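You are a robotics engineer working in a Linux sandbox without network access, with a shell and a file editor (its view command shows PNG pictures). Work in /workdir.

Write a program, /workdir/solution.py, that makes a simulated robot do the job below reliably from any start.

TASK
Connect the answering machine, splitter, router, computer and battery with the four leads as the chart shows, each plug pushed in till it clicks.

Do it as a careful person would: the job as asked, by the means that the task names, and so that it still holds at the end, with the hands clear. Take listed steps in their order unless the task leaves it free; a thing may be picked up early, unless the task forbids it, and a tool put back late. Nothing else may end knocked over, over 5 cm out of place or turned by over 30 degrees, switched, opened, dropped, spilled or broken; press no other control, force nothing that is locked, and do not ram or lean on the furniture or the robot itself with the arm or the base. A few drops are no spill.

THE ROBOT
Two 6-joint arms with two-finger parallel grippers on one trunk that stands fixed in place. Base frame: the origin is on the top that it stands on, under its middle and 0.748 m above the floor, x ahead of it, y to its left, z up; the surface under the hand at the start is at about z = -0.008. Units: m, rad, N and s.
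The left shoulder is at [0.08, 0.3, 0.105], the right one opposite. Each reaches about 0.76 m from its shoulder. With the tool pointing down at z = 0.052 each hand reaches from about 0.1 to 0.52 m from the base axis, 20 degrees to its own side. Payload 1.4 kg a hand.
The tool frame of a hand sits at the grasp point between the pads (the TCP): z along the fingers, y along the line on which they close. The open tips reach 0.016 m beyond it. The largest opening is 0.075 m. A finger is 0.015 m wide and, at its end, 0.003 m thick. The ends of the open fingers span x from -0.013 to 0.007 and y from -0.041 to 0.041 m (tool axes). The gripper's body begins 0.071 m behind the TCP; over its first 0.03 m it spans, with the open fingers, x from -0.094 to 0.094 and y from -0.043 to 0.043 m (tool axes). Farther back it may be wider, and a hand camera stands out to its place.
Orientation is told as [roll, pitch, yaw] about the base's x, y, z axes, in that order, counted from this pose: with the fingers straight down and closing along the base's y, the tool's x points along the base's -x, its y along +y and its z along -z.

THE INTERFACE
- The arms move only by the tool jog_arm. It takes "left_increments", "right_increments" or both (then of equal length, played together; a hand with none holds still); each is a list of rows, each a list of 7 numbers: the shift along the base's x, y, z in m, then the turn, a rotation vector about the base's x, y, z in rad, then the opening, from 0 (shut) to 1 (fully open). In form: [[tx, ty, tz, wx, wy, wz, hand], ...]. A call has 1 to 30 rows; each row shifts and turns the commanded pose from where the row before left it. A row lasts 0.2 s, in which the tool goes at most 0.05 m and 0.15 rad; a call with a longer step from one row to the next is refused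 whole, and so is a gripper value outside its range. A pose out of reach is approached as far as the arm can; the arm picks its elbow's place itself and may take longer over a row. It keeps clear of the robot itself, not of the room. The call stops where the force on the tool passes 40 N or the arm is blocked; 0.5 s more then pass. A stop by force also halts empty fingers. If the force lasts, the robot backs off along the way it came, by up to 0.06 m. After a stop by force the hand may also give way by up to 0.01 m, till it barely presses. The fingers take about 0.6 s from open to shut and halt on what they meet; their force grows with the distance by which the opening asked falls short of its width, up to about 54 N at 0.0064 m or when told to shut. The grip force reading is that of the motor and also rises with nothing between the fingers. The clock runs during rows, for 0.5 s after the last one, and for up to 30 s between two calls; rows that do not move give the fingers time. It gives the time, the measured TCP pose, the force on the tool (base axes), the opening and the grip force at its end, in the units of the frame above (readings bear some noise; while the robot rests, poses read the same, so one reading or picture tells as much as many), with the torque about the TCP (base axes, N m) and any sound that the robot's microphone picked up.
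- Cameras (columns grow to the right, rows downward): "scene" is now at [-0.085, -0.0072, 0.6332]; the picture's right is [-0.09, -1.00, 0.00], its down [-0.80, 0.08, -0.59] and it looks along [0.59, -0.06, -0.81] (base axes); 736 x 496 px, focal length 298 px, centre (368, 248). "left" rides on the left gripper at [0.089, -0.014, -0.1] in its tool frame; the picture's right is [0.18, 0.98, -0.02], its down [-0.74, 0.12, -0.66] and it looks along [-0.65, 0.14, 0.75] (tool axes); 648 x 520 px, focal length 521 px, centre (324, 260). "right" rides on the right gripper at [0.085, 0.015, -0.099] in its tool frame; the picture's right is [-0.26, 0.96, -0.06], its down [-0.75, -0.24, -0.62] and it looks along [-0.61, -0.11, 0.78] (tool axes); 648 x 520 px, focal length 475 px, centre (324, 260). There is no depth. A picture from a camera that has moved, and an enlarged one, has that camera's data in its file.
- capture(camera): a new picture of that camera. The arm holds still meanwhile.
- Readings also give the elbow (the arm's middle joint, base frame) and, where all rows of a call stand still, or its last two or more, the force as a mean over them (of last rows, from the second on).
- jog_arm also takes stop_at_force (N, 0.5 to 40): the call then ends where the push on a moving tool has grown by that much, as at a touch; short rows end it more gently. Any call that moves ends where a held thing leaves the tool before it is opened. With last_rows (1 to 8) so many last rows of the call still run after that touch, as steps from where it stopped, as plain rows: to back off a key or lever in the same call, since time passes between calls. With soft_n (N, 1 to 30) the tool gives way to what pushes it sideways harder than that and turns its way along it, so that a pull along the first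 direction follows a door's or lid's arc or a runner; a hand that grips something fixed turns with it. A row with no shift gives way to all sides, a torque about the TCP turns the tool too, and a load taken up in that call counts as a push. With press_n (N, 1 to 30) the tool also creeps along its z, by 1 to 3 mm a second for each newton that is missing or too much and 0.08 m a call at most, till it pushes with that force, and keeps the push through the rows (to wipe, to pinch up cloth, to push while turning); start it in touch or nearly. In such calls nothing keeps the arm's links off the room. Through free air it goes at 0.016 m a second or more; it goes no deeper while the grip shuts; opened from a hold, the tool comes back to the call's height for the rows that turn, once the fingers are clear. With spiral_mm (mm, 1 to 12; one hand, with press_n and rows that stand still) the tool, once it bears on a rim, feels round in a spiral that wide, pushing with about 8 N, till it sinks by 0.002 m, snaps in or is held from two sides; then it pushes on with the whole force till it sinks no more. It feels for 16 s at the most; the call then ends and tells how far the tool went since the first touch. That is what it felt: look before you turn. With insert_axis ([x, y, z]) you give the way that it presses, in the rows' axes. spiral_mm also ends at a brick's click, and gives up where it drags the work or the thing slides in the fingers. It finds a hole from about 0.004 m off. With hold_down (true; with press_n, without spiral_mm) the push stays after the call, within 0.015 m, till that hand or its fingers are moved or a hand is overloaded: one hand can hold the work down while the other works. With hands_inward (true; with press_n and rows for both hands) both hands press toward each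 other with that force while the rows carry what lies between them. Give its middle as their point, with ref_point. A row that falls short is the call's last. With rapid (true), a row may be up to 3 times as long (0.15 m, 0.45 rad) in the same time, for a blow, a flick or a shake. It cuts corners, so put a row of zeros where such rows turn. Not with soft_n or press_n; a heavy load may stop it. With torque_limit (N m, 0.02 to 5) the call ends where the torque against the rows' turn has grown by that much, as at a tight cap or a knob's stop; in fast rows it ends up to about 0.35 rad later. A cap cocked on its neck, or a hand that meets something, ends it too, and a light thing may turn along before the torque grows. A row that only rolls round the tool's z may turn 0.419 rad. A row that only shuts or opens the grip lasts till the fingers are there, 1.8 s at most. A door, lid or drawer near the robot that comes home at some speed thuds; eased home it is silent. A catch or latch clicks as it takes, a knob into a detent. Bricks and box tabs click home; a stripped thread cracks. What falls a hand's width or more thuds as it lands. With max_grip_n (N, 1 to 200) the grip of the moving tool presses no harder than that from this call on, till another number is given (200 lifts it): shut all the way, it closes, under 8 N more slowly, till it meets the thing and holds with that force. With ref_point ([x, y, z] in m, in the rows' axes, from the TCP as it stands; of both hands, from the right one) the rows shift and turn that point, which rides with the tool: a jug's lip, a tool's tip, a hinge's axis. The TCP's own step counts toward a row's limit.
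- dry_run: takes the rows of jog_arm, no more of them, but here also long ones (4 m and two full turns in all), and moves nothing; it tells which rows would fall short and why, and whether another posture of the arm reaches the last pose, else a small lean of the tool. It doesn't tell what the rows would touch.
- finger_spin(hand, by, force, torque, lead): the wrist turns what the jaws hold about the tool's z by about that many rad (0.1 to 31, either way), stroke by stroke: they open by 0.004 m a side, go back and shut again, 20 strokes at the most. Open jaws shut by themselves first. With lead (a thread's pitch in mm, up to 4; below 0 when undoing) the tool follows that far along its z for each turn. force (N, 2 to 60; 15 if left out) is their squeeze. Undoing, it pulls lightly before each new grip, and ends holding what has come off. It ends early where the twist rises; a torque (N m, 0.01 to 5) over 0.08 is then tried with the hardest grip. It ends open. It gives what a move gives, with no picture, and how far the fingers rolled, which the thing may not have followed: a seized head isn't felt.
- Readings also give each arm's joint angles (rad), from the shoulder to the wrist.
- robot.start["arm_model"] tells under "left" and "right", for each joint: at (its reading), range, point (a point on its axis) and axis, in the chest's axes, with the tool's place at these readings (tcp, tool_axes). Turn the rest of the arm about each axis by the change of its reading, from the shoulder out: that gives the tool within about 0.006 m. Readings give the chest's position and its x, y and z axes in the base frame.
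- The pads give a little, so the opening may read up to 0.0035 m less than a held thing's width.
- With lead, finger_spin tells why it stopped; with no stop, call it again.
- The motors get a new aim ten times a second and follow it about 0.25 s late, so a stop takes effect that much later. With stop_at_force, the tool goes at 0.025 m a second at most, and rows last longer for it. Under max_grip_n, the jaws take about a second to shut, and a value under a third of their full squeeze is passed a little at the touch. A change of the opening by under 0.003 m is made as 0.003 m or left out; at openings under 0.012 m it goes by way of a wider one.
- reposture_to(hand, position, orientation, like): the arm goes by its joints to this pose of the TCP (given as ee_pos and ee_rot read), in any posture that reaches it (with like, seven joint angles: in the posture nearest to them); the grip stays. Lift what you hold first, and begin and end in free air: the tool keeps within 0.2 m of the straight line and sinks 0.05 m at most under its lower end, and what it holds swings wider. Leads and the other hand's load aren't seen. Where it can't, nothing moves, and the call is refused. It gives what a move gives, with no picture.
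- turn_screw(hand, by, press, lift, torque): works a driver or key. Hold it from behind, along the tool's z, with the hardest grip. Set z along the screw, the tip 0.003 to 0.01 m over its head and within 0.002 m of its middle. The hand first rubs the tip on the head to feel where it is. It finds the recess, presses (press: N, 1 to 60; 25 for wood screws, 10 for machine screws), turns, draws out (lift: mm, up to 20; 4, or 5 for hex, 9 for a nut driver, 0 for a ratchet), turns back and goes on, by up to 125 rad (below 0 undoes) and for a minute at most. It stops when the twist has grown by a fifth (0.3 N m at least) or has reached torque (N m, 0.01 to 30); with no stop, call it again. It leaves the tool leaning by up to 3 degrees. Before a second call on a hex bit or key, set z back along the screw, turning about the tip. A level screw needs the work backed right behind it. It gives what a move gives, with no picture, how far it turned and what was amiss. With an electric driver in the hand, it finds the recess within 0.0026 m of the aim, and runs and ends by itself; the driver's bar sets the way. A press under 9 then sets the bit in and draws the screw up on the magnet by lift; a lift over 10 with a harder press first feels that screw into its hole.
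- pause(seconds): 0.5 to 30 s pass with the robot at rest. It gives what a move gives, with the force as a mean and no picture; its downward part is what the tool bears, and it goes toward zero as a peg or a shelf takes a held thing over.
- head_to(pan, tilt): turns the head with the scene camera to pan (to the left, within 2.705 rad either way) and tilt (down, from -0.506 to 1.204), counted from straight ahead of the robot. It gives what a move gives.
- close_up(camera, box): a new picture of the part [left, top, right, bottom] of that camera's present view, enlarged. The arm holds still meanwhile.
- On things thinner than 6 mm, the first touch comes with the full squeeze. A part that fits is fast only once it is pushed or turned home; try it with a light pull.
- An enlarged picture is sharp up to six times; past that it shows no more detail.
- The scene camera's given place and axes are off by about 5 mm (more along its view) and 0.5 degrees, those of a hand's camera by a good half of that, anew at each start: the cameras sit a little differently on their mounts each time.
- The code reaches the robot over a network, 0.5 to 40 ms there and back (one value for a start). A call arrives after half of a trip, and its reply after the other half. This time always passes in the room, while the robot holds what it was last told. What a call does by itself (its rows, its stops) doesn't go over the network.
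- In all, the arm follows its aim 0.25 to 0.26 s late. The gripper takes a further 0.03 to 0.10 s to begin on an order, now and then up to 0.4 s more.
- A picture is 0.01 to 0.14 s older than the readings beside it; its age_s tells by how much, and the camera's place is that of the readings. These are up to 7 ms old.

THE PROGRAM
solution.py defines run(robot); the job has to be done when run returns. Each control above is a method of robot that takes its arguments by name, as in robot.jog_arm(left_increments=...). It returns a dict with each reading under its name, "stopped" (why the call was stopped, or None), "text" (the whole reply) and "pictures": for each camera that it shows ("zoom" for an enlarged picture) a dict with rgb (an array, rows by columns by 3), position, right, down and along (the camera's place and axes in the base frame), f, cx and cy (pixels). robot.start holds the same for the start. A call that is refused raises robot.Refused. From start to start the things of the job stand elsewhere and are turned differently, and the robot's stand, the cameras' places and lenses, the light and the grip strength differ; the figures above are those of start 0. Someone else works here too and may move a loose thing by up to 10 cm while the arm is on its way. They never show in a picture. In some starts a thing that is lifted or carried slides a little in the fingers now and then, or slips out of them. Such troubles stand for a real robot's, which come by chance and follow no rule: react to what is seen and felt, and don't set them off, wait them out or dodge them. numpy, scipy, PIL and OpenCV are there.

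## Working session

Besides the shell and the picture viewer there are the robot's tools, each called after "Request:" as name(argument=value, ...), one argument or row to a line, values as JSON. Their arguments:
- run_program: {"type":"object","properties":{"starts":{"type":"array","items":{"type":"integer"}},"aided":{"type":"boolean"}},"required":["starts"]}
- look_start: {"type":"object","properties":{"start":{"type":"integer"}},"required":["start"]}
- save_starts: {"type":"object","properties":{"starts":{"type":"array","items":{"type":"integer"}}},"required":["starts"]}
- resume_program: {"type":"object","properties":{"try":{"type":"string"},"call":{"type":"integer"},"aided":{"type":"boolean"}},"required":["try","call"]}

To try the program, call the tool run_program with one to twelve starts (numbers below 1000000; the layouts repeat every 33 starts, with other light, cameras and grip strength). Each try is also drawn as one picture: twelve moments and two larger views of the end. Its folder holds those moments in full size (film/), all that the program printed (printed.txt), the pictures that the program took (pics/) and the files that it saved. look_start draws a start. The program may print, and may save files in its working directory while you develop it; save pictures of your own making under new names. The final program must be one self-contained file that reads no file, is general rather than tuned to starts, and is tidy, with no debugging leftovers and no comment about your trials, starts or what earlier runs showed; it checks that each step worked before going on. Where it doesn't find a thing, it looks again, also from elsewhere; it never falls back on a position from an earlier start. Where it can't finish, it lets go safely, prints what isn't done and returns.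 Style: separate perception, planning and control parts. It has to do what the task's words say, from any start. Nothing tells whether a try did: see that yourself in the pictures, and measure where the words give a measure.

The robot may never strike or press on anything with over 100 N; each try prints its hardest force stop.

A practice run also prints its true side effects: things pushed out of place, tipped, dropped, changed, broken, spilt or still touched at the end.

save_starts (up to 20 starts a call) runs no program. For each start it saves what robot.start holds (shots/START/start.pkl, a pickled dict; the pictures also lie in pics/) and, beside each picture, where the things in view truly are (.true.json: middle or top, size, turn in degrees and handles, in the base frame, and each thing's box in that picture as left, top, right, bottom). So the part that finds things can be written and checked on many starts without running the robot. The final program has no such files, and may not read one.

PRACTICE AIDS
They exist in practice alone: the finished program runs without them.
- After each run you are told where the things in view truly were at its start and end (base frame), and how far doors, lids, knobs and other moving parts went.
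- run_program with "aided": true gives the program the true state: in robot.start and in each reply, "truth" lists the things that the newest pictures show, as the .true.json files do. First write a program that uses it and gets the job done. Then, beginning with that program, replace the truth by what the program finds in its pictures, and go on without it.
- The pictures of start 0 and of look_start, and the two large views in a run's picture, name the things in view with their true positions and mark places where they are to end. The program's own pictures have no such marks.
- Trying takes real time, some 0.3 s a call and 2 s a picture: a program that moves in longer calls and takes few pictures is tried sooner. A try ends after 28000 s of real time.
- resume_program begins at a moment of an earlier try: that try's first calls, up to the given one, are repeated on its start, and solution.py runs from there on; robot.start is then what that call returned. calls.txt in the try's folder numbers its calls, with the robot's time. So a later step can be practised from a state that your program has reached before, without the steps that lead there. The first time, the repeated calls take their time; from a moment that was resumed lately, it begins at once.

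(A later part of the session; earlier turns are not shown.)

Request:
run_program(
  starts=[4015,4010,4018,4024,4030],
)

```text
start 4015: the program ran to its end; ended at 489 s after 444 calls; force stops 0; side effects: none; picture: runs/033_start4015/film.png
truly, at the start (base frame, m): white phone lead middle [0.014, 0.565, -0.003]; white phone plug middle [0.107, 0.62, 0.0], turned -113.0 degrees; white phone plug middle [0.098, 0.494, 0.0], turned -102.0 degrees; grey phone lead middle [0.221, 0.495, -0.003]; yellow network lead middle [0.225, 0.161, -0.003]; yellow network plug middle [0.234, 0.27, 0.0], turned -43.0 degrees; yellow network plug middle [0.344, 0.19, 0.0], turned -36.0 degrees; black power lead middle [0.216, 0.033, -0.003]; black power plug middle [0.322, 0.023, 0.0], turned -113.0 degrees; black power plug middle [0.266, -0.041, 0.0], turned -114.0 degrees; wiring chart middle [0.618, 0.353, 0.161], turned -81.0 degrees
truly, at the end (base frame, m): white phone lead middle [0.258, 0.482, 0.021]; white phone plug middle [0.339, 0.553, 0.04], turned -84.0 degrees; white phone plug middle [0.349, 0.455, 0.04], turned -84.0 degrees; grey phone lead middle [0.271, 0.36, 0.016]; grey phone plug middle [0.353, 0.412, 0.04], turned -84.0 degrees; grey phone plug middle [0.361, 0.337, 0.04], turned -84.0 degrees; yellow network lead middle [0.284, 0.207, 0.017]; yellow network plug middle [0.367, 0.287, 0.04], turned -84.0 degrees; yellow network plug middle [0.382, 0.133, 0.04], turned -85.0 degrees; black power lead middle [0.301, 0.123, 0.023]; black power plug middle [0.37, 0.237, 0.04], turned -84.0 degrees; black power plug middle [0.391, 0.025, 0.04], turned -84.0 degrees
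All four leads are plugged in.

start 4010: the program ran to its end; ended at 454 s after 429 calls; force stops 0; side effects: none; picture: runs/033_start4010/film.png
truly, at the start (base frame, m): white phone lead middle [0.184, 0.429, -0.005]; white phone plug middle [0.241, 0.336, -0.001], turned -108.0 degrees; grey phone lead middle [0.219, 0.206, -0.005]; grey phone plug middle [0.279, 0.297, -0.001], turned -67.0 degrees; grey phone plug middle [0.327, 0.187, -0.001], turned -67.0 degrees; yellow network lead middle [0.228, 0.062, -0.004]; yellow network plug middle [0.296, 0.125, -0.001], turned -83.0 degrees; yellow network plug middle [0.332, 0.053, -0.001], turned -70.0 degrees; black power lead middle [0.207, -0.16, -0.005]; black power plug middle [0.312, -0.122, -0.001], turned -100.0 degrees; black power plug middle [0.282, -0.216, -0.001], turned -92.0 degrees; wiring chart middle [0.651, 0.168, 0.151], turned -81.0 degrees
truly, at the end (base frame, m): white phone lead middle [0.29, 0.351, 0.02]; white phone plug middle [0.374, 0.408, 0.038], turned -84.0 degrees; white phone plug middle [0.383, 0.311, 0.038], turned -84.0 degrees; grey phone lead middle [0.304, 0.221, 0.016]; grey phone plug middle [0.388, 0.267, 0.038], turned -84.0 degrees; grey phone plug middle [0.395, 0.192, 0.038], turned -84.0 degrees; yellow network lead middle [0.322, 0.056, 0.019]; yellow network plug middle [0.401, 0.142, 0.038], turned -84.0 degrees; yellow network plug middle [0.416, -0.011, 0.039], turned -84.0 degrees; black power lead middle [0.333, -0.023, 0.024]; black power plug middle [0.404, 0.093, 0.038], turned -84.0 degrees; black power plug middle [0.425, -0.119, 0.038], turned -85.0 degrees
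All four leads are plugged in.

start 4018: the program ran to its end; ended at 438 s after 449 calls; force stops 0; side effects: none; picture: runs/033_start4018/film.png
truly, at the start (base frame, m): white phone lead middle [0.152, 0.413, -0.002]; white phone plug middle [0.236, 0.537, 0.001], turned -45.0 degrees; white phone plug middle [0.238, 0.324, 0.001], turned -101.0 degrees; grey phone lead middle [0.285, 0.26, -0.002]; grey phone plug middle [0.376, 0.312, 0.001], turned -124.0 degrees; grey phone plug middle [0.329, 0.106, 0.001], turned -155.0 degrees; yellow network lead middle [0.226, -0.024, -0.002]; yellow network plug middle [0.358, -0.026, 0.001], turned -100.0 degrees; yellow network plug middle [0.256, -0.041, 0.001], turned -59.0 degrees; black power lead middle [0.282, -0.271, -0.002]; black power plug middle [0.335, -0.145, 0.001], turned -34.0 degrees; black power plug middle [0.347, -0.268, 0.001], turned -25.0 degrees; wiring chart middle [0.654, 0.051, 0.153], turned -94.0 degrees
truly, at the end (base frame, m): white phone lead middle [0.319, 0.319, 0.022]; white phone plug middle [0.409, 0.362, 0.041], turned -93.0 degrees; white phone plug middle [0.405, 0.264, 0.041], turned -92.0 degrees; grey phone lead middle [0.314, 0.18, 0.017]; grey phone plug middle [0.404, 0.22, 0.041], turned -93.0 degrees; grey phone plug middle [0.401, 0.145, 0.041], turned -92.0 degrees; yellow network lead middle [0.31, 0.019, 0.024]; yellow network plug middle [0.399, 0.095, 0.041], turned -92.0 degrees; yellow network plug middle [0.393, -0.06, 0.041], turned -92.0 degrees; black power lead middle [0.31, -0.052, 0.023]; black power plug middle [0.395, 0.045, 0.041], turned -92.0 degrees; black power plug middle [0.387, -0.168, 0.041], turned -92.0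 degrees
All four leads are plugged in.

start 4024: the program ran to its end; ended at 426 s after 436 calls; force stops 0; side effects: none; picture: runs/033_start4024/film.png
truly, at the start (base frame, m): white phone lead middle [0.14, 0.127, -0.002]; white phone plug middle [0.25, 0.167, 0.001], turned -93.0 degrees; white phone plug middle [0.205, 0.063, 0.001], turned -121.0 degrees; grey phone lead middle [0.202, -0.049, -0.002]; grey phone plug middle [0.287, -0.056, 0.001], turned -133.0 degrees; grey phone plug middle [0.266, -0.131, 0.001], turned -113.0 degrees; yellow network lead middle [0.255, -0.322, -0.002]; yellow network plug middle [0.306, -0.277, 0.001], turned -112.0 degrees; yellow network plug middle [0.379, -0.404, 0.001], turned -108.0 degrees; black power lead middle [0.186, -0.504, -0.002]; black power plug middle [0.241, -0.545, 0.001], turned -62.0 degrees; wiring chart middle [0.663, -0.181, 0.156], turned -87.0 degrees
truly, at the end (base frame, m): white phone lead middle [0.296, 0.0, 0.024]; white phone plug middle [0.376, 0.067, 0.041], turned -84.0 degrees; white phone plug middle [0.385, -0.03, 0.041], turned -85.0 degrees; grey phone lead middle [0.307, -0.119, 0.019]; grey phone plug middle [0.389, -0.074, 0.041], turned -85.0 degrees; grey phone plug middle [0.396, -0.148, 0.041], turned -84.0 degrees; yellow network lead middle [0.321, -0.281, 0.021]; yellow network plug middle [0.402, -0.198, 0.041], turned -85.0 degrees; yellow network plug middle [0.416, -0.353, 0.041], turned -85.0 degrees; black power lead middle [0.333, -0.361, 0.026]; black power plug middle [0.405, -0.248, 0.041], turned -85.0 degrees; black power plug middle [0.425, -0.46, 0.041], turned -85.0 degrees
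All four leads are plugged in.

start 4030: the program ran to its end; ended at 524 s after 489 calls; force stops 0; side effects: none; picture: runs/033_start4030/film.png
truly, at the start (base frame, m): white phone lead middle [0.171, 0.438, -0.007]; white phone plug middle [0.219, 0.483, -0.004], turned -97.0 degrees; white phone plug middle [0.298, 0.416, -0.004], turned -80.0 degrees; grey phone lead middle [0.178, 0.181, -0.007]; grey phone plug middle [0.304, 0.247, -0.004], turned -75.0 degrees; grey phone plug middle [0.22, 0.153, -0.004], turned -55.0 degrees; yellow network lead middle [0.16, -0.034, -0.007]; yellow network plug middle [0.261, -0.022, -0.004], turned -125.0 degrees; yellow network plug middle [0.227, -0.087, -0.004], turned -86.0 degrees; black power lead middle [0.179, -0.224, -0.007]; black power plug middle [0.233, -0.171, -0.004], turned -101.0 degrees; black power plug middle [0.3, -0.303, -0.004], turned -107.0 degrees; wiring chart middle [0.621, 0.138, 0.156], turned -89.0 degrees
truly, at the end (base frame, m): white phone lead middle [0.265, 0.287, 0.017]; white phone plug middle [0.352, 0.341, 0.036], turned -87.0 degrees; white phone plug middle [0.357, 0.243, 0.036], turned -87.0 degrees; grey phone lead middle [0.273, 0.158, 0.014]; grey phone plug middle [0.359, 0.199, 0.036], turned -87.0 degrees; grey phone plug middle [0.363, 0.124, 0.036], turned -87.0 degrees; yellow network lead middle [0.282, -0.011, 0.015]; yellow network plug middle [0.366, 0.074, 0.036], turned -87.0 degrees; yellow network plug middle [0.373, -0.08, 0.036], turned -87.0 degrees; black power lead middle [0.291, -0.085, 0.021]; black power plug middle [0.366, 0.024, 0.036], turned -87.0 degrees; black power plug middle [0.377, -0.188, 0.036],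 turned -87.0 degrees
All four leads are plugged in.
```

Request:
run_program(
  starts=[4038,4045,4053,4059,4065],
)

```text
start 4038: the program ran to its end; ended at 437 s after 437 calls; force stops 0; side effects: none; picture: runs/034_start4038/film.png
truly, at the start (base frame, m): white phone lead middle [0.183, 0.504, 0.002]; white phone plug middle [0.281, 0.567, 0.006], turned -91.0 degrees; white phone plug middle [0.258, 0.389, 0.006], turned -126.0 degrees; grey phone lead middle [0.155, 0.089, 0.006]; grey phone plug middle [0.24, 0.17, 0.006], turned -109.0 degrees; grey phone plug middle [0.233, -0.025, 0.011], turned -99.0 degrees; yellow network lead middle [0.214, 0.016, 0.004]; yellow network plug middle [0.321, 0.033, 0.006], turned -113.0 degrees; yellow network plug middle [0.273, -0.077, 0.006], turned -115.0 degrees; black power lead middle [0.232, -0.258, 0.002]; black power plug middle [0.31, -0.234, 0.006], turned -110.0 degrees; black power plug middle [0.318, -0.299, 0.006], turned -104.0 degrees; wiring chart middle [0.648, 0.135, 0.168], turned -85.0 degrees
truly, at the end (base frame, m): white phone lead middle [0.29, 0.304, 0.026]; white phone plug middle [0.376, 0.358, 0.045], turned -86.0 degrees; white phone plug middle [0.382, 0.26, 0.045], turned -86.0 degrees; grey phone lead middle [0.304, 0.155, 0.023]; grey phone plug middle [0.385, 0.216, 0.045], turned -87.0 degrees; grey phone plug middle [0.389, 0.141, 0.046], turned -86.0 degrees; yellow network lead middle [0.309, 0.007, 0.027]; yellow network plug middle [0.393, 0.091, 0.045], turned -86.0 degrees; yellow network plug middle [0.403, -0.063, 0.046], turned -87.0 degrees; black power lead middle [0.322, -0.074, 0.031]; black power plug middle [0.395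, 0.041, 0.045], turned -86.0 degrees; black power plug middle [0.408, -0.171, 0.045], turned -87.0 degrees
All four leads are plugged in.

start 4045: the program ran to its end; ended at 432 s after 415 calls; force stops 0; side effects: none; picture: runs/034_start4045/film.png
truly, at the start (base frame, m): white phone lead middle [0.203, 0.354, -0.001]; white phone plug middle [0.305, 0.342, 0.002], turned -155.0 degrees; white phone plug middle [0.225, 0.239, 0.002], turned -127.0 degrees; grey phone lead middle [0.158, 0.101, 0.0]; grey phone plug middle [0.261, 0.172, 0.002], turned -80.0 degrees; grey phone plug middle [0.237, 0.018, 0.002], turned -109.0 degrees; yellow network lead middle [0.2, 0.05, -0.001]; yellow network plug middle [0.339, 0.073, 0.002], turned -93.0 degrees; yellow network plug middle [0.224, -0.04, 0.002], turned -117.0 degrees; black power lead middle [0.246, -0.274, -0.001]; black power plug middle [0.311, -0.16, 0.002], turned -42.0 degrees; black power plug middle [0.346, -0.321, 0.002], turned -77.0 degrees; wiring chart middle [0.651, 0.081, 0.162], turned -87.0 degrees
truly, at the end (base frame, m): white phone lead middle [0.307, 0.296, 0.02]; white phone plug middle [0.398, 0.347, 0.042], turned -91.0 degrees; white phone plug middle [0.397, 0.248, 0.042], turned -91.0 degrees; grey phone lead middle [0.309, 0.166, 0.022]; grey phone plug middle [0.397, 0.205, 0.042], turned -91.0 degrees; grey phone plug middle [0.396, 0.129, 0.042], turned -90.0 degrees; yellow network lead middle [0.309, 0.004, 0.02]; yellow network plug middle [0.396, 0.079, 0.042], turned -90.0 degrees; yellow network plug middle [0.394, -0.075, 0.042], turned -91.0 degrees; black power lead middle [0.311, -0.074, 0.025]; black power plug middle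 [0.393, 0.029, 0.042], turned -90.0 degrees; black power plug middle [0.391, -0.183, 0.042], turned -91.0 degrees
All four leads are plugged in.

start 4053: the program ran to its end; ended at 425 s after 419 calls; force stops 0; side effects: none; picture: runs/034_start4053/film.png
truly, at the start (base frame, m): white phone lead middle [0.204, 0.355, 0.0]; white phone plug middle [0.277, 0.384, 0.003], turned -109.0 degrees; white phone plug middle [0.3, 0.27, 0.003], turned -113.0 degrees; grey phone lead middle [0.231, 0.048, 0.001]; grey phone plug middle [0.313, 0.118, 0.003], turned -81.0 degrees; grey phone plug middle [0.332, 0.005, 0.003], turned -88.0 degrees; yellow network lead middle [0.221, -0.016, 0.001]; yellow network plug middle [0.293, 0.031, 0.003], turned -105.0 degrees; yellow network plug middle [0.325, -0.105, 0.003], turned -112.0 degrees; black power lead middle [0.212, -0.098, 0.001]; black power plug middle [0.313, -0.053, 0.004], turned -67.0 degrees; black power plug middle [0.265, -0.189, 0.003], turned -114.0 degrees; wiring chart middle [0.646, 0.05, 0.16], turned -86.0 degrees
truly, at the end (base frame, m): white phone lead middle [0.281, 0.276, 0.024]; white phone plug middle [0.364, 0.332, 0.043], turned -84.0 degrees; white phone plug middle [0.374, 0.234, 0.043], turned -84.0 degrees; grey phone lead middle [0.296, 0.142, 0.022]; grey phone plug middle [0.379, 0.19, 0.043], turned -84.0 degrees; grey phone plug middle [0.387, 0.116, 0.043], turned -83.0 degrees; yellow network lead middle [0.314, -0.021, 0.025]; yellow network plug middle [0.393, 0.066, 0.043], turned -84.0 degrees; yellow network plug middle [0.409, -0.088, 0.043], turned -84.0 degrees; black power lead middle [0.333, -0.092, 0.019]; black power plug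 middle [0.397, 0.016, 0.043], turned -84.0 degrees; black power plug middle [0.42, -0.195, 0.043], turned -84.0 degrees
All four leads are plugged in.

start 4059: the program ran to its end; ended at 394 s after 377 calls; force stops 0; side effects: none; picture: runs/034_start4059/film.png
truly, at the start (base frame, m): white phone lead middle [0.171, 0.247, -0.004]; white phone plug middle [0.241, 0.251, -0.002], turned -139.0 degrees; white phone plug middle [0.239, 0.131, -0.001], turned -134.0 degrees; grey phone lead middle [0.218, 0.136, -0.005]; grey phone plug middle [0.319, 0.178, -0.002], turned -101.0 degrees; grey phone plug middle [0.297, 0.06, -0.002], turned -101.0 degrees; yellow network lead middle [0.251, -0.025, -0.005]; yellow network plug middle [0.355, 0.01, -0.002], turned -104.0 degrees; yellow network plug middle [0.325, -0.106, -0.002], turned -104.0 degrees; black power lead middle [0.224, -0.301, -0.005]; black power plug middle [0.325, -0.202, -0.002], turned -61.0 degrees; black power plug middle [0.299, -0.37, -0.002], turned -87.0 degrees; wiring chart middle [0.669, 0.009, 0.16], turned -86.0 degrees
truly, at the end (base frame, m): white phone lead middle [0.304, 0.255, 0.019]; white phone plug middle [0.39, 0.31, 0.038], turned -86.0 degrees; white phone plug middle [0.396, 0.211, 0.038], turned -86.0 degrees; grey phone lead middle [0.314, 0.123, 0.016]; grey phone plug middle [0.399, 0.168, 0.038], turned -86.0 degrees; grey phone plug middle [0.404, 0.093, 0.038], turned -86.0 degrees; yellow network lead middle [0.326, -0.04, 0.019]; yellow network plug middle [0.408, 0.043, 0.038], turned -86.0 degrees; yellow network plug middle [0.418, -0.111, 0.038], turned -86.0 degrees; black power lead middle [0.336, -0.119, 0.023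]; black power plug middle [0.41, -0.007, 0.038], turned -86.0 degrees; black power plug middle [0.424, -0.219, 0.038], turned -86.0 degrees
All four leads are plugged in.

start 4065: the program ran to its end; ended at 526 s after 505 calls; force stops 0; side effects: none; picture: runs/034_start4065/film.png
truly, at the start (base frame, m): white phone lead middle [0.217, 0.219, -0.004]; white phone plug middle [0.278, 0.332, -0.002], turned -54.0 degrees; white phone plug middle [0.329, 0.128, -0.001], turned -116.0 degrees; grey phone lead middle [0.215, 0.105, -0.004]; grey phone plug middle [0.297, 0.098, -0.001], turned -132.0 degrees; grey phone plug middle [0.293, 0.054, -0.002], turned -93.0 degrees; yellow network lead middle [0.228, -0.175, -0.005]; yellow network plug middle [0.343, -0.179, -0.002], turned -97.0 degrees; yellow network plug middle [0.262, -0.174, -0.002], turned -43.0 degrees; black power lead middle [0.232, -0.366, -0.005]; black power plug middle [0.329, -0.325, -0.002], turned -100.0 degrees; black power plug middle [0.296, -0.386, -0.002], turned -56.0 degrees; wiring chart middle [0.666, -0.068, 0.156], turned -82.0 degrees
truly, at the end (base frame, m): white phone lead middle [0.307, 0.133, 0.012]; white phone plug middle [0.379, 0.175, 0.038], turned -86.0 degrees; white phone plug middle [0.39, 0.077, 0.038], turned -84.0 degrees; grey phone lead middle [0.311, -0.006, 0.019]; grey phone plug middle [0.394, 0.034, 0.038], turned -86.0 degrees; grey phone plug middle [0.403, -0.041, 0.038], turned -84.0 degrees; yellow network lead middle [0.331, -0.167, 0.015]; yellow network plug middle [0.408, -0.091, 0.038], turned -84.0 degrees; yellow network plug middle [0.425, -0.245, 0.038], turned -84.0 degrees; black power lead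 middle [0.343, -0.257, 0.022]; black power plug middle [0.412, -0.141, 0.038], turned -84.0 degrees; black power plug middle [0.434, -0.353, 0.038], turned -84.0 degrees
Trying again, as the fingers did not get down around the white plug.
Trying again, as the fingers missed the white plug.
All four leads are plugged in.
```

View /workdir/runs/033_start4015/film.png

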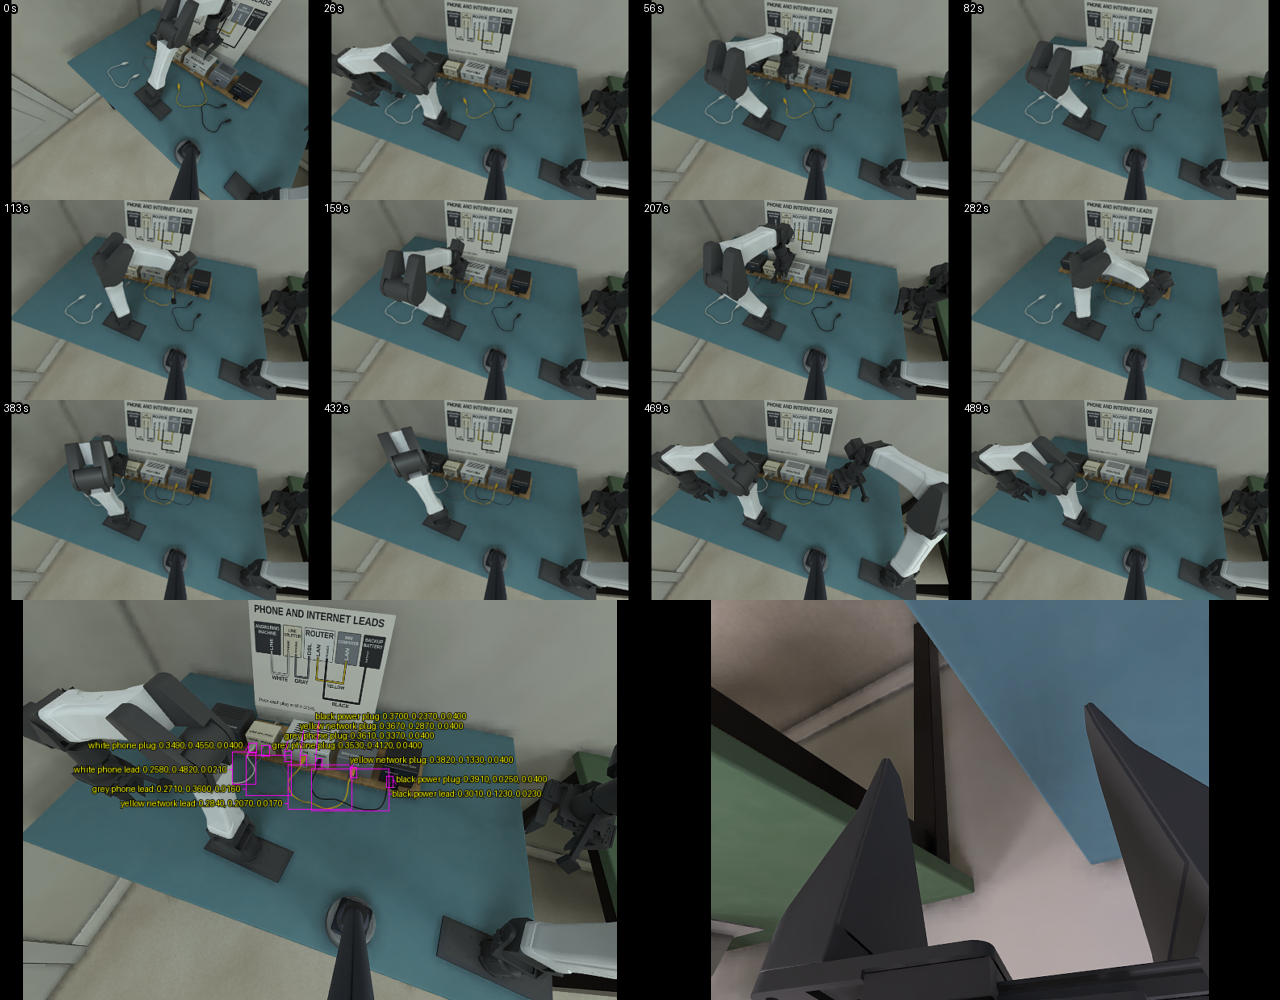

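```bash
cd /workdir && python3 - <<'EOF'
import glob
from PIL import Image, ImageDraw
fs=sorted(glob.glob('runs/033_start4015/pics/*scene.png'))[-6:]
W=Image.new('RGB',(3*520,2*400))
for k,f in enumerate(fs):
    im=Image.open(f).crop((120,70,380,270)).resize((520,400),Image.LANCZOS)
    ImageDraw.Draw(im).text((5,5),f.split('/')[-1],fill=(255,255,0))
    W.paste(im,(k%3*520,k//3*400))
W.save('tmp/end4015.png')
EOF
tail -32 runs/033_start4015/calls.txt | tr '\n' ';'; echo; ls runs/034_start4065/pics/*.png | xargs -n1 basename | sed 's/.png//' | tr '\n' ' '
```

```text
413 435.0 s capture;414 435.3 s close_up;415 438.4 s jog_arm;416 438.4 s capture;417 440.1 s jog_arm;418 441.5 s jog_arm;419 442.8 s jog_arm;420 445.7 s jog_arm;421 446.8 s jog_arm;422 446.9 s capture;423 448.2 s jog_arm;424 449.3 s jog_arm;425 453.5 s jog_arm;426 453.5 s capture;427 453.7 s close_up;428 459.7 s jog_arm;429 459.7 s capture;430 459.7 s close_up;431 465.6 s jog_arm;432 468.7 s jog_arm;433 468.7 s capture;434 468.8 s close_up;435 471.6 s jog_arm;436 475.7 s jog_arm;437 475.7 s capture;438 475.8 s close_up;439 478.5 s jog_arm;440 483.4 s jog_arm;441 483.4 s capture;442 483.5 s close_up;443 486.3 s jog_arm;444 488.9 s jog_arm;
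000_left 000_right 000_scene 003_scene 004_left 005_right 009_scene 010_zoom 011_zoom 012_zoom 013_zoom 014_zoom 020_right 021_right 025_right 030_right 034_right 035_zoom 041_zoom 051_zoom 056_right 057_zoom 063_right 064_zoom 066_right 072_right 078_scene 079_zoom 080_zoom 081_zoom 082_zoom 083_zoom 088_right 089_zoom 095_zoom 100_zoom 105_right 106_zoom 109_right 110_zoom 115_right 116_zoom 118_right 126_right 131_scene 132_zoom 133_zoom 134_zoom 135_zoom 136_zoom 141_right 142_zoom 145_zoom 150_zoom 154_right 155_zoom 162_right 163_zoom 165_right 171_right 176_scene 177_zoom 178_zoom 179_zoom 180_zoom 181_zoom 185_right 186_zoom 189_zoom 193_zoom 197_right 198_zoom 206_right 207_zoom 212_right 213_zoom 219_right 220_zoom 222_right 228_right 232_scene 233_zoom 234_zoom 235_zoom 236_zoom 237_zoom 238_zoom 239_zoom 243_right 244_zoom 246_zoom 252_zoom 256_right 257_zoom 260_right 261_zoom 266_right 267_zoom 269_right 275_right 280_scene 281_zoom 282_zoom 283_zoom 284_zoom 285_zoom 290_left 291_left 295_left 300_left 303_left 304_zoom 307_zoom 311_zoom 316_left 317_zoom 320_left 321_zoom 325_left 326_zoom 328_left 335_left 339_scene 340_zoom 341_zoom 342_zoom 343_zoom 344_zoom 348_left 349_zoom 351_zoom 357_zoom 369_zoom 373_left 374_zoom 380_left 381_zoom 384_left 389_left 393_scene 394_zoom 395_zoom 396_zoom 397_zoom 398_zoom 402_left 403_zoom 408_zoom 415_zoom 429_zoom 439_scene 440_zoom 441_zoom 442_zoom 443_zoom 444_zoom 449_left 450_zoom 453_zoom 463_scene 464_zoom 465_zoom 466_zoom 467_zoom 468_zoom 469_scene 470_zoom 471_zoom 472_zoom 473_zoom 474_zoom 478_left 490_scene 491_zoom 492_zoom 493_zoom 494_zoom 495_zoom 500_left 501_zoom 504_zoom 509_zoom 513_left 514_zoom 522_left 523_zoom 527_left 528_zoom 531_left 532_zoom 534_left 539_left 543_scene 544_zoom 545_zoom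 
```

View /workdir/tmp/end4015.png

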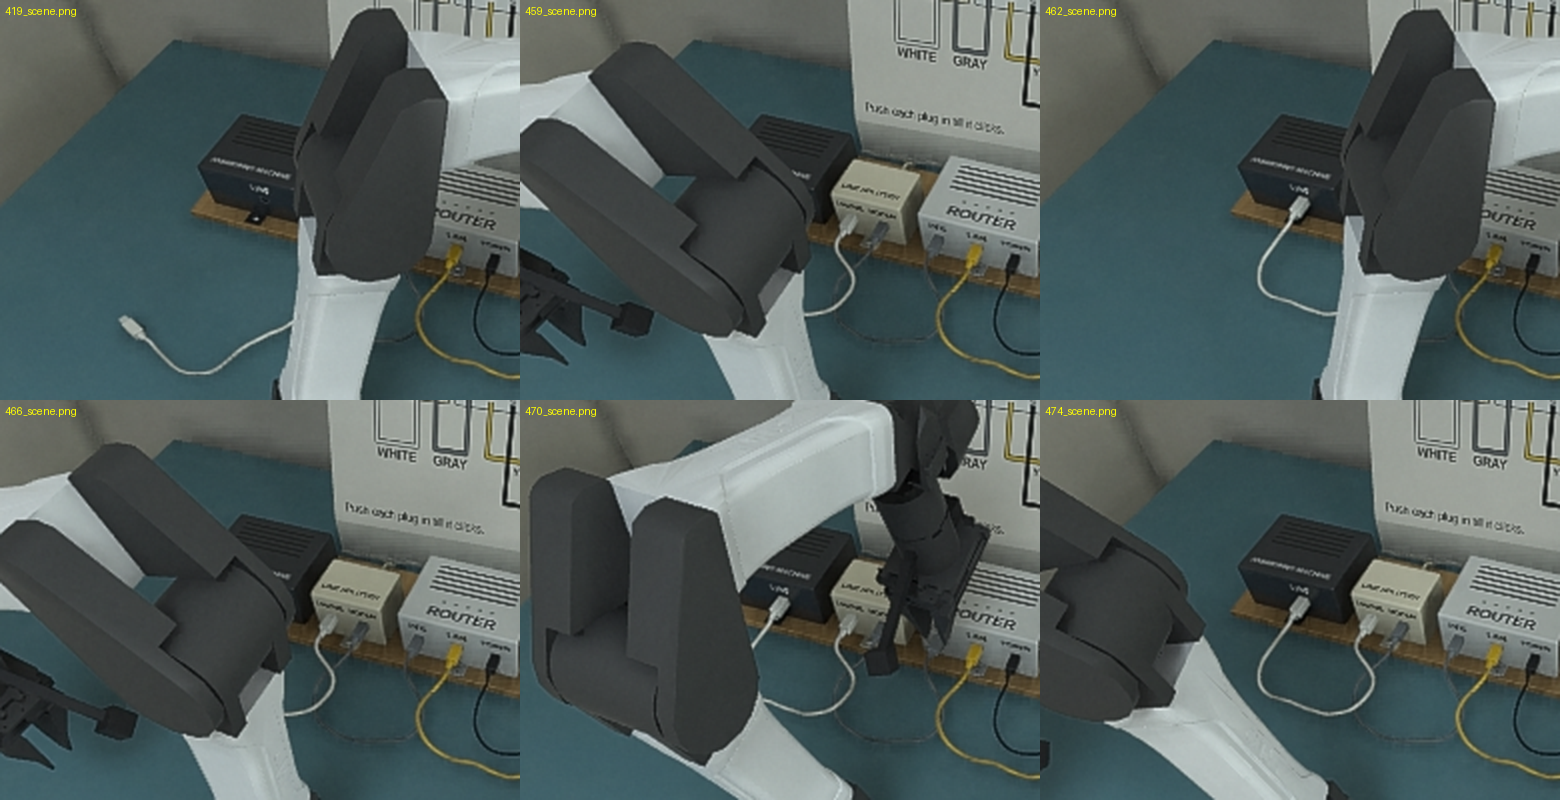

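View /workdir/runs/034_start4065/film.png

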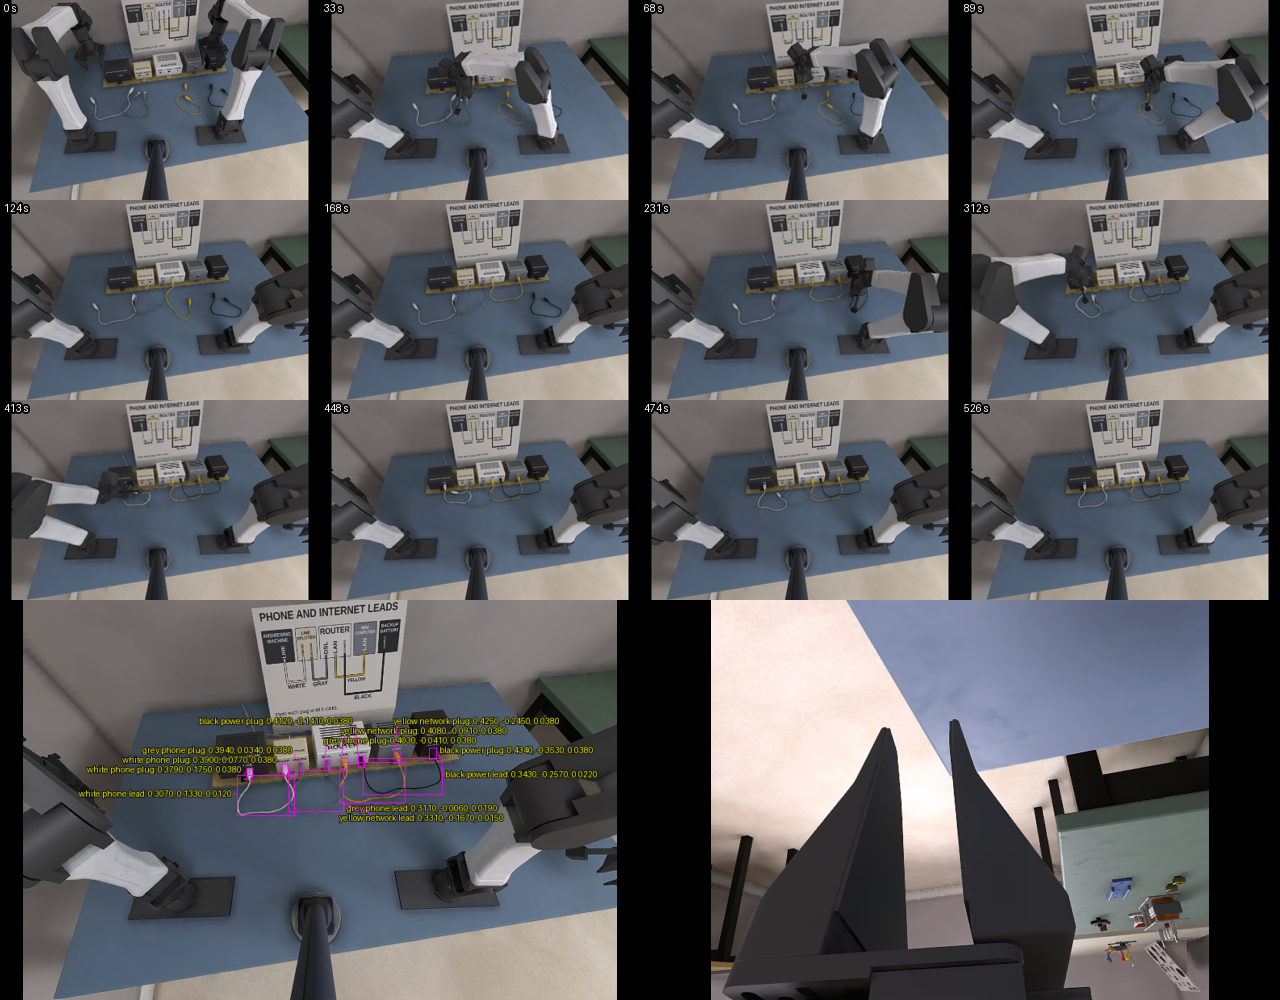

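```bash
cd /workdir && python3 - <<'EOF'
from PIL import Image, ImageDraw
import numpy as np
d='runs/034_start4065/pics/'
names=['393_scene','403_zoom','429_zoom','439_scene','450_zoom','453_zoom','463_scene','478_left','490_scene','501_zoom','544_zoom','545_zoom']
W=Image.new('RGB',(4*440,3*340))
for k,n in enumerate(names):
    im=Image.open(d+n+'.png')
    if 'scene' in n: im=im.crop((245,165,385,273))
    im=im.resize((440,340),Image.LANCZOS)
    ImageDraw.Draw(im).text((5,5),n,fill=(255,255,0))
    W.paste(im,(k%4*440,k//4*340))
W.save('tmp/r4065.png')
ends={
4015:[(.339,.553),(.349,.455),(.353,.412),(.361,.337),(.367,.287),(.382,.133),(.37,.237),(.391,.025)],
4010:[(.374,.408),(.383,.311),(.388,.267),(.395,.192),(.401,.142),(.416,-.011),(.404,.093),(.425,-.119)],
4018:[(.409,.362),(.405,.264),(.404,.22),(.401,.145),(.399,.095),(.393,-.06),(.395,.045),(.387,-.168)],
4024:[(.376,.067),(.385,-.03),(.389,-.074),(.396,-.148),(.402,-.198),(.416,-.353),(.405,-.248),(.425,-.46)],
4030:[(.352,.341),(.357,.243),(.359,.199),(.363,.124),(.366,.074),(.373,-.08),(.366,.024),(.377,-.188)],
4038:[(.376,.358),(.382,.26),(.385,.216),(.389,.141),(.393,.091),(.403,-.063),(.395,.041),(.408,-.171)],
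4045:[(.398,.347),(.397,.248),(.397,.205),(.396,.129),(.396,.079),(.394,-.075),(.393,.029),(.391,-.183)],
4053:[(.364,.332),(.374,.234),(.379,.19),(.387,.116),(.393,.066),(.409,-.088),(.397,.016),(.42,-.195)],
4059:[(.39,.31),(.396,.211),(.399,.168),(.404,.093),(.408,.043),(.418,-.111),(.41,-.007),(.424,-.219)],
4065:[(.379,.175),(.39,.077),(.394,.034),(.403,-.041),(.408,-.091),(.425,-.245),(.412,-.141),(.434,-.353)]}
ys=np.array([.2560,.1578,.1136,.0380,-.0121,-.1676,-.0622,-.2760])
for s,p in ends.items():
    p=np.array(p); c=np.polyfit(p[:6,1],p[:6,0],1)
    depth=(p[:,0]-np.polyval(c,p[:,1]))*1000
    along=p@np.array([c[0],1])/np.hypot(c[0],1)-ys
    print(s,'depth mm',depth.round(1),'worst sideways mm',(np.abs(along-along.mean()).max()*1000).round(1))
EOF
cmp solution.py runs/034_start4065/solution.py && cmp solution.py runs/033_start4015/solution.py && echo "solution.py is the tried version"
```

```text
4015 depth mm [ 0.1  0.  -0.4 -0.2  0.7 -0.2 -1.5 -2.3] worst sideways mm 1.0
4010 depth mm [ 0.3 -0.5  0.1 -0.5  0.5  0.  -1.5 -1.9] worst sideways mm 1.3
4018 depth mm [-0.  -0.3  0.3  0.1  0.  -0.1 -2.1 -2.1] worst sideways mm 0.8
4024 depth mm [ 0.2 -0.1 -0.3 -0.4  0.8 -0.1 -1.  -1.4] worst sideways mm 1.5
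4030 depth mm [-0.1  0.  -0.2  0.   0.5 -0.3 -2.  -1.7] worst sideways mm 1.5
4038 depth mm [ 0.2 -0.   0.1 -0.7  0.1  0.2 -1.1 -1.7] worst sideways mm 1.3
4045 depth mm [-0.1 -0.2  0.2 -0.1  0.4 -0.2 -2.2 -2.2] worst sideways mm 1.5
4053 depth mm [ 0.2 -0.4 -0.1 -0.1  0.5 -0.1 -0.9 -0.7] worst sideways mm 1.5
4059 depth mm [ 0.4 -0.3 -0.2 -0.2  0.4  0.  -1.  -1.2] worst sideways mm 1.5
4065 depth mm [-0.   0.3 -0.5  0.3 -0.1  0.  -1.6 -2.8] worst sideways mm 0.9
solution.py is the tried version
```

View /workdir/tmp/r4065.png

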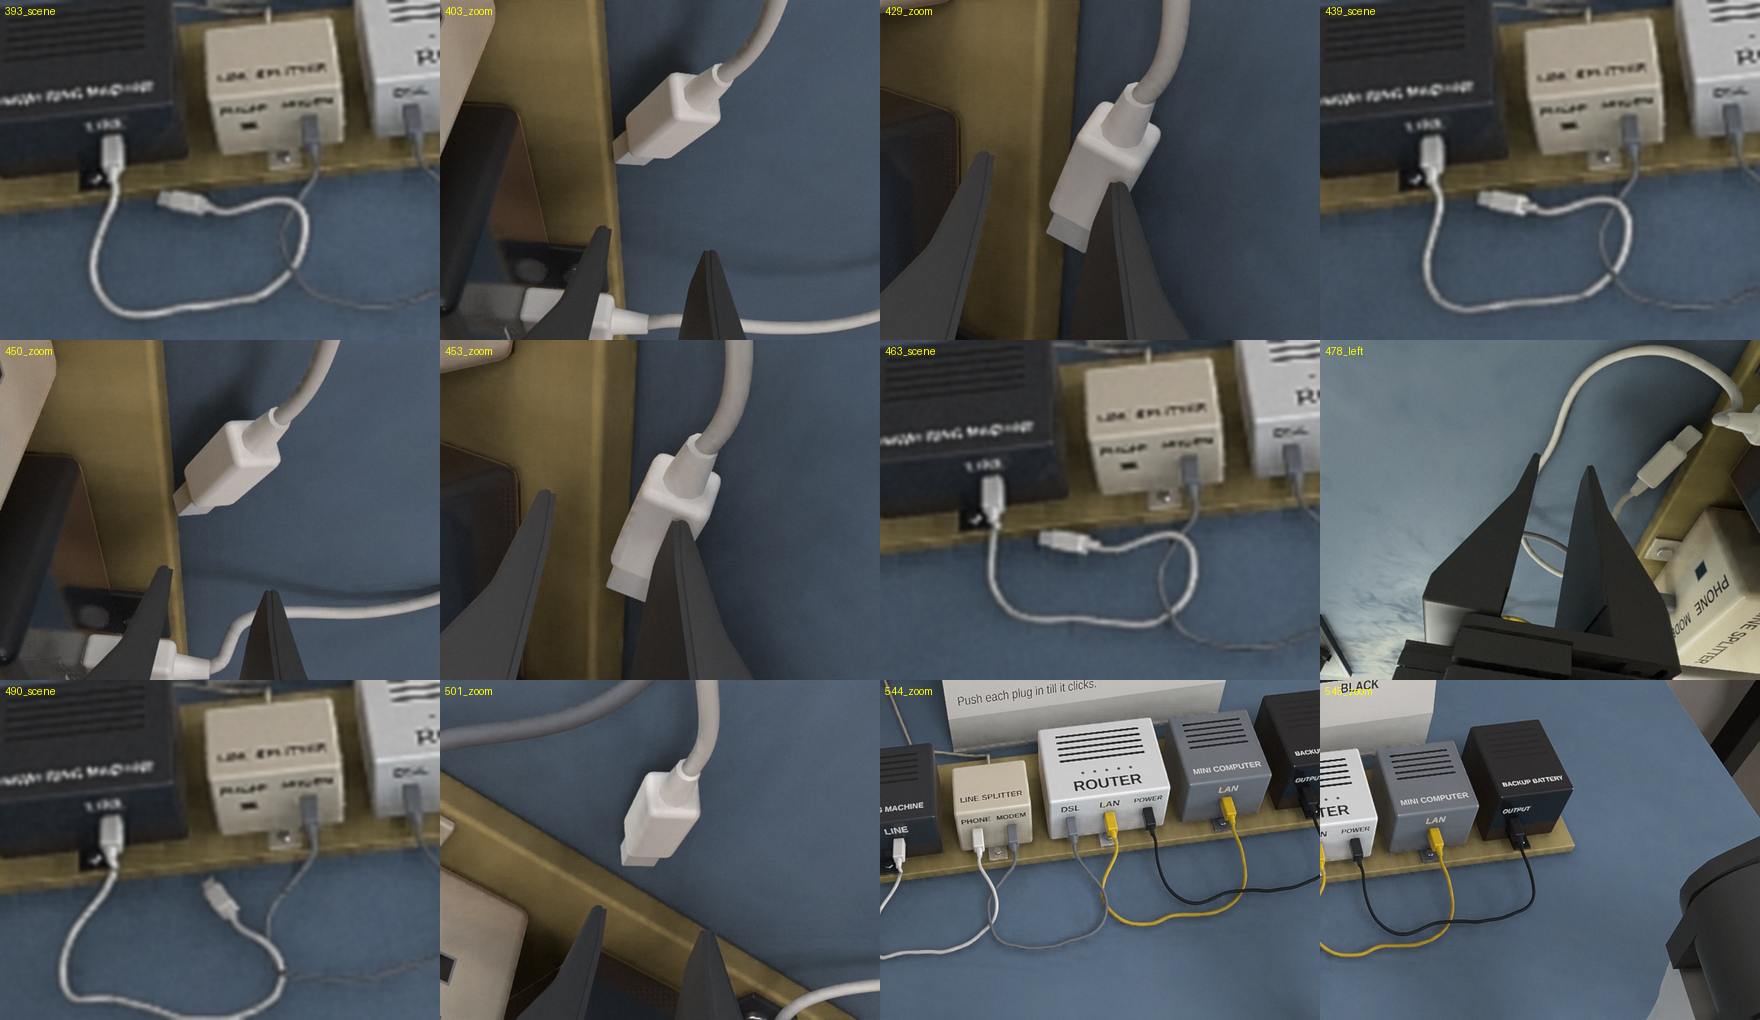

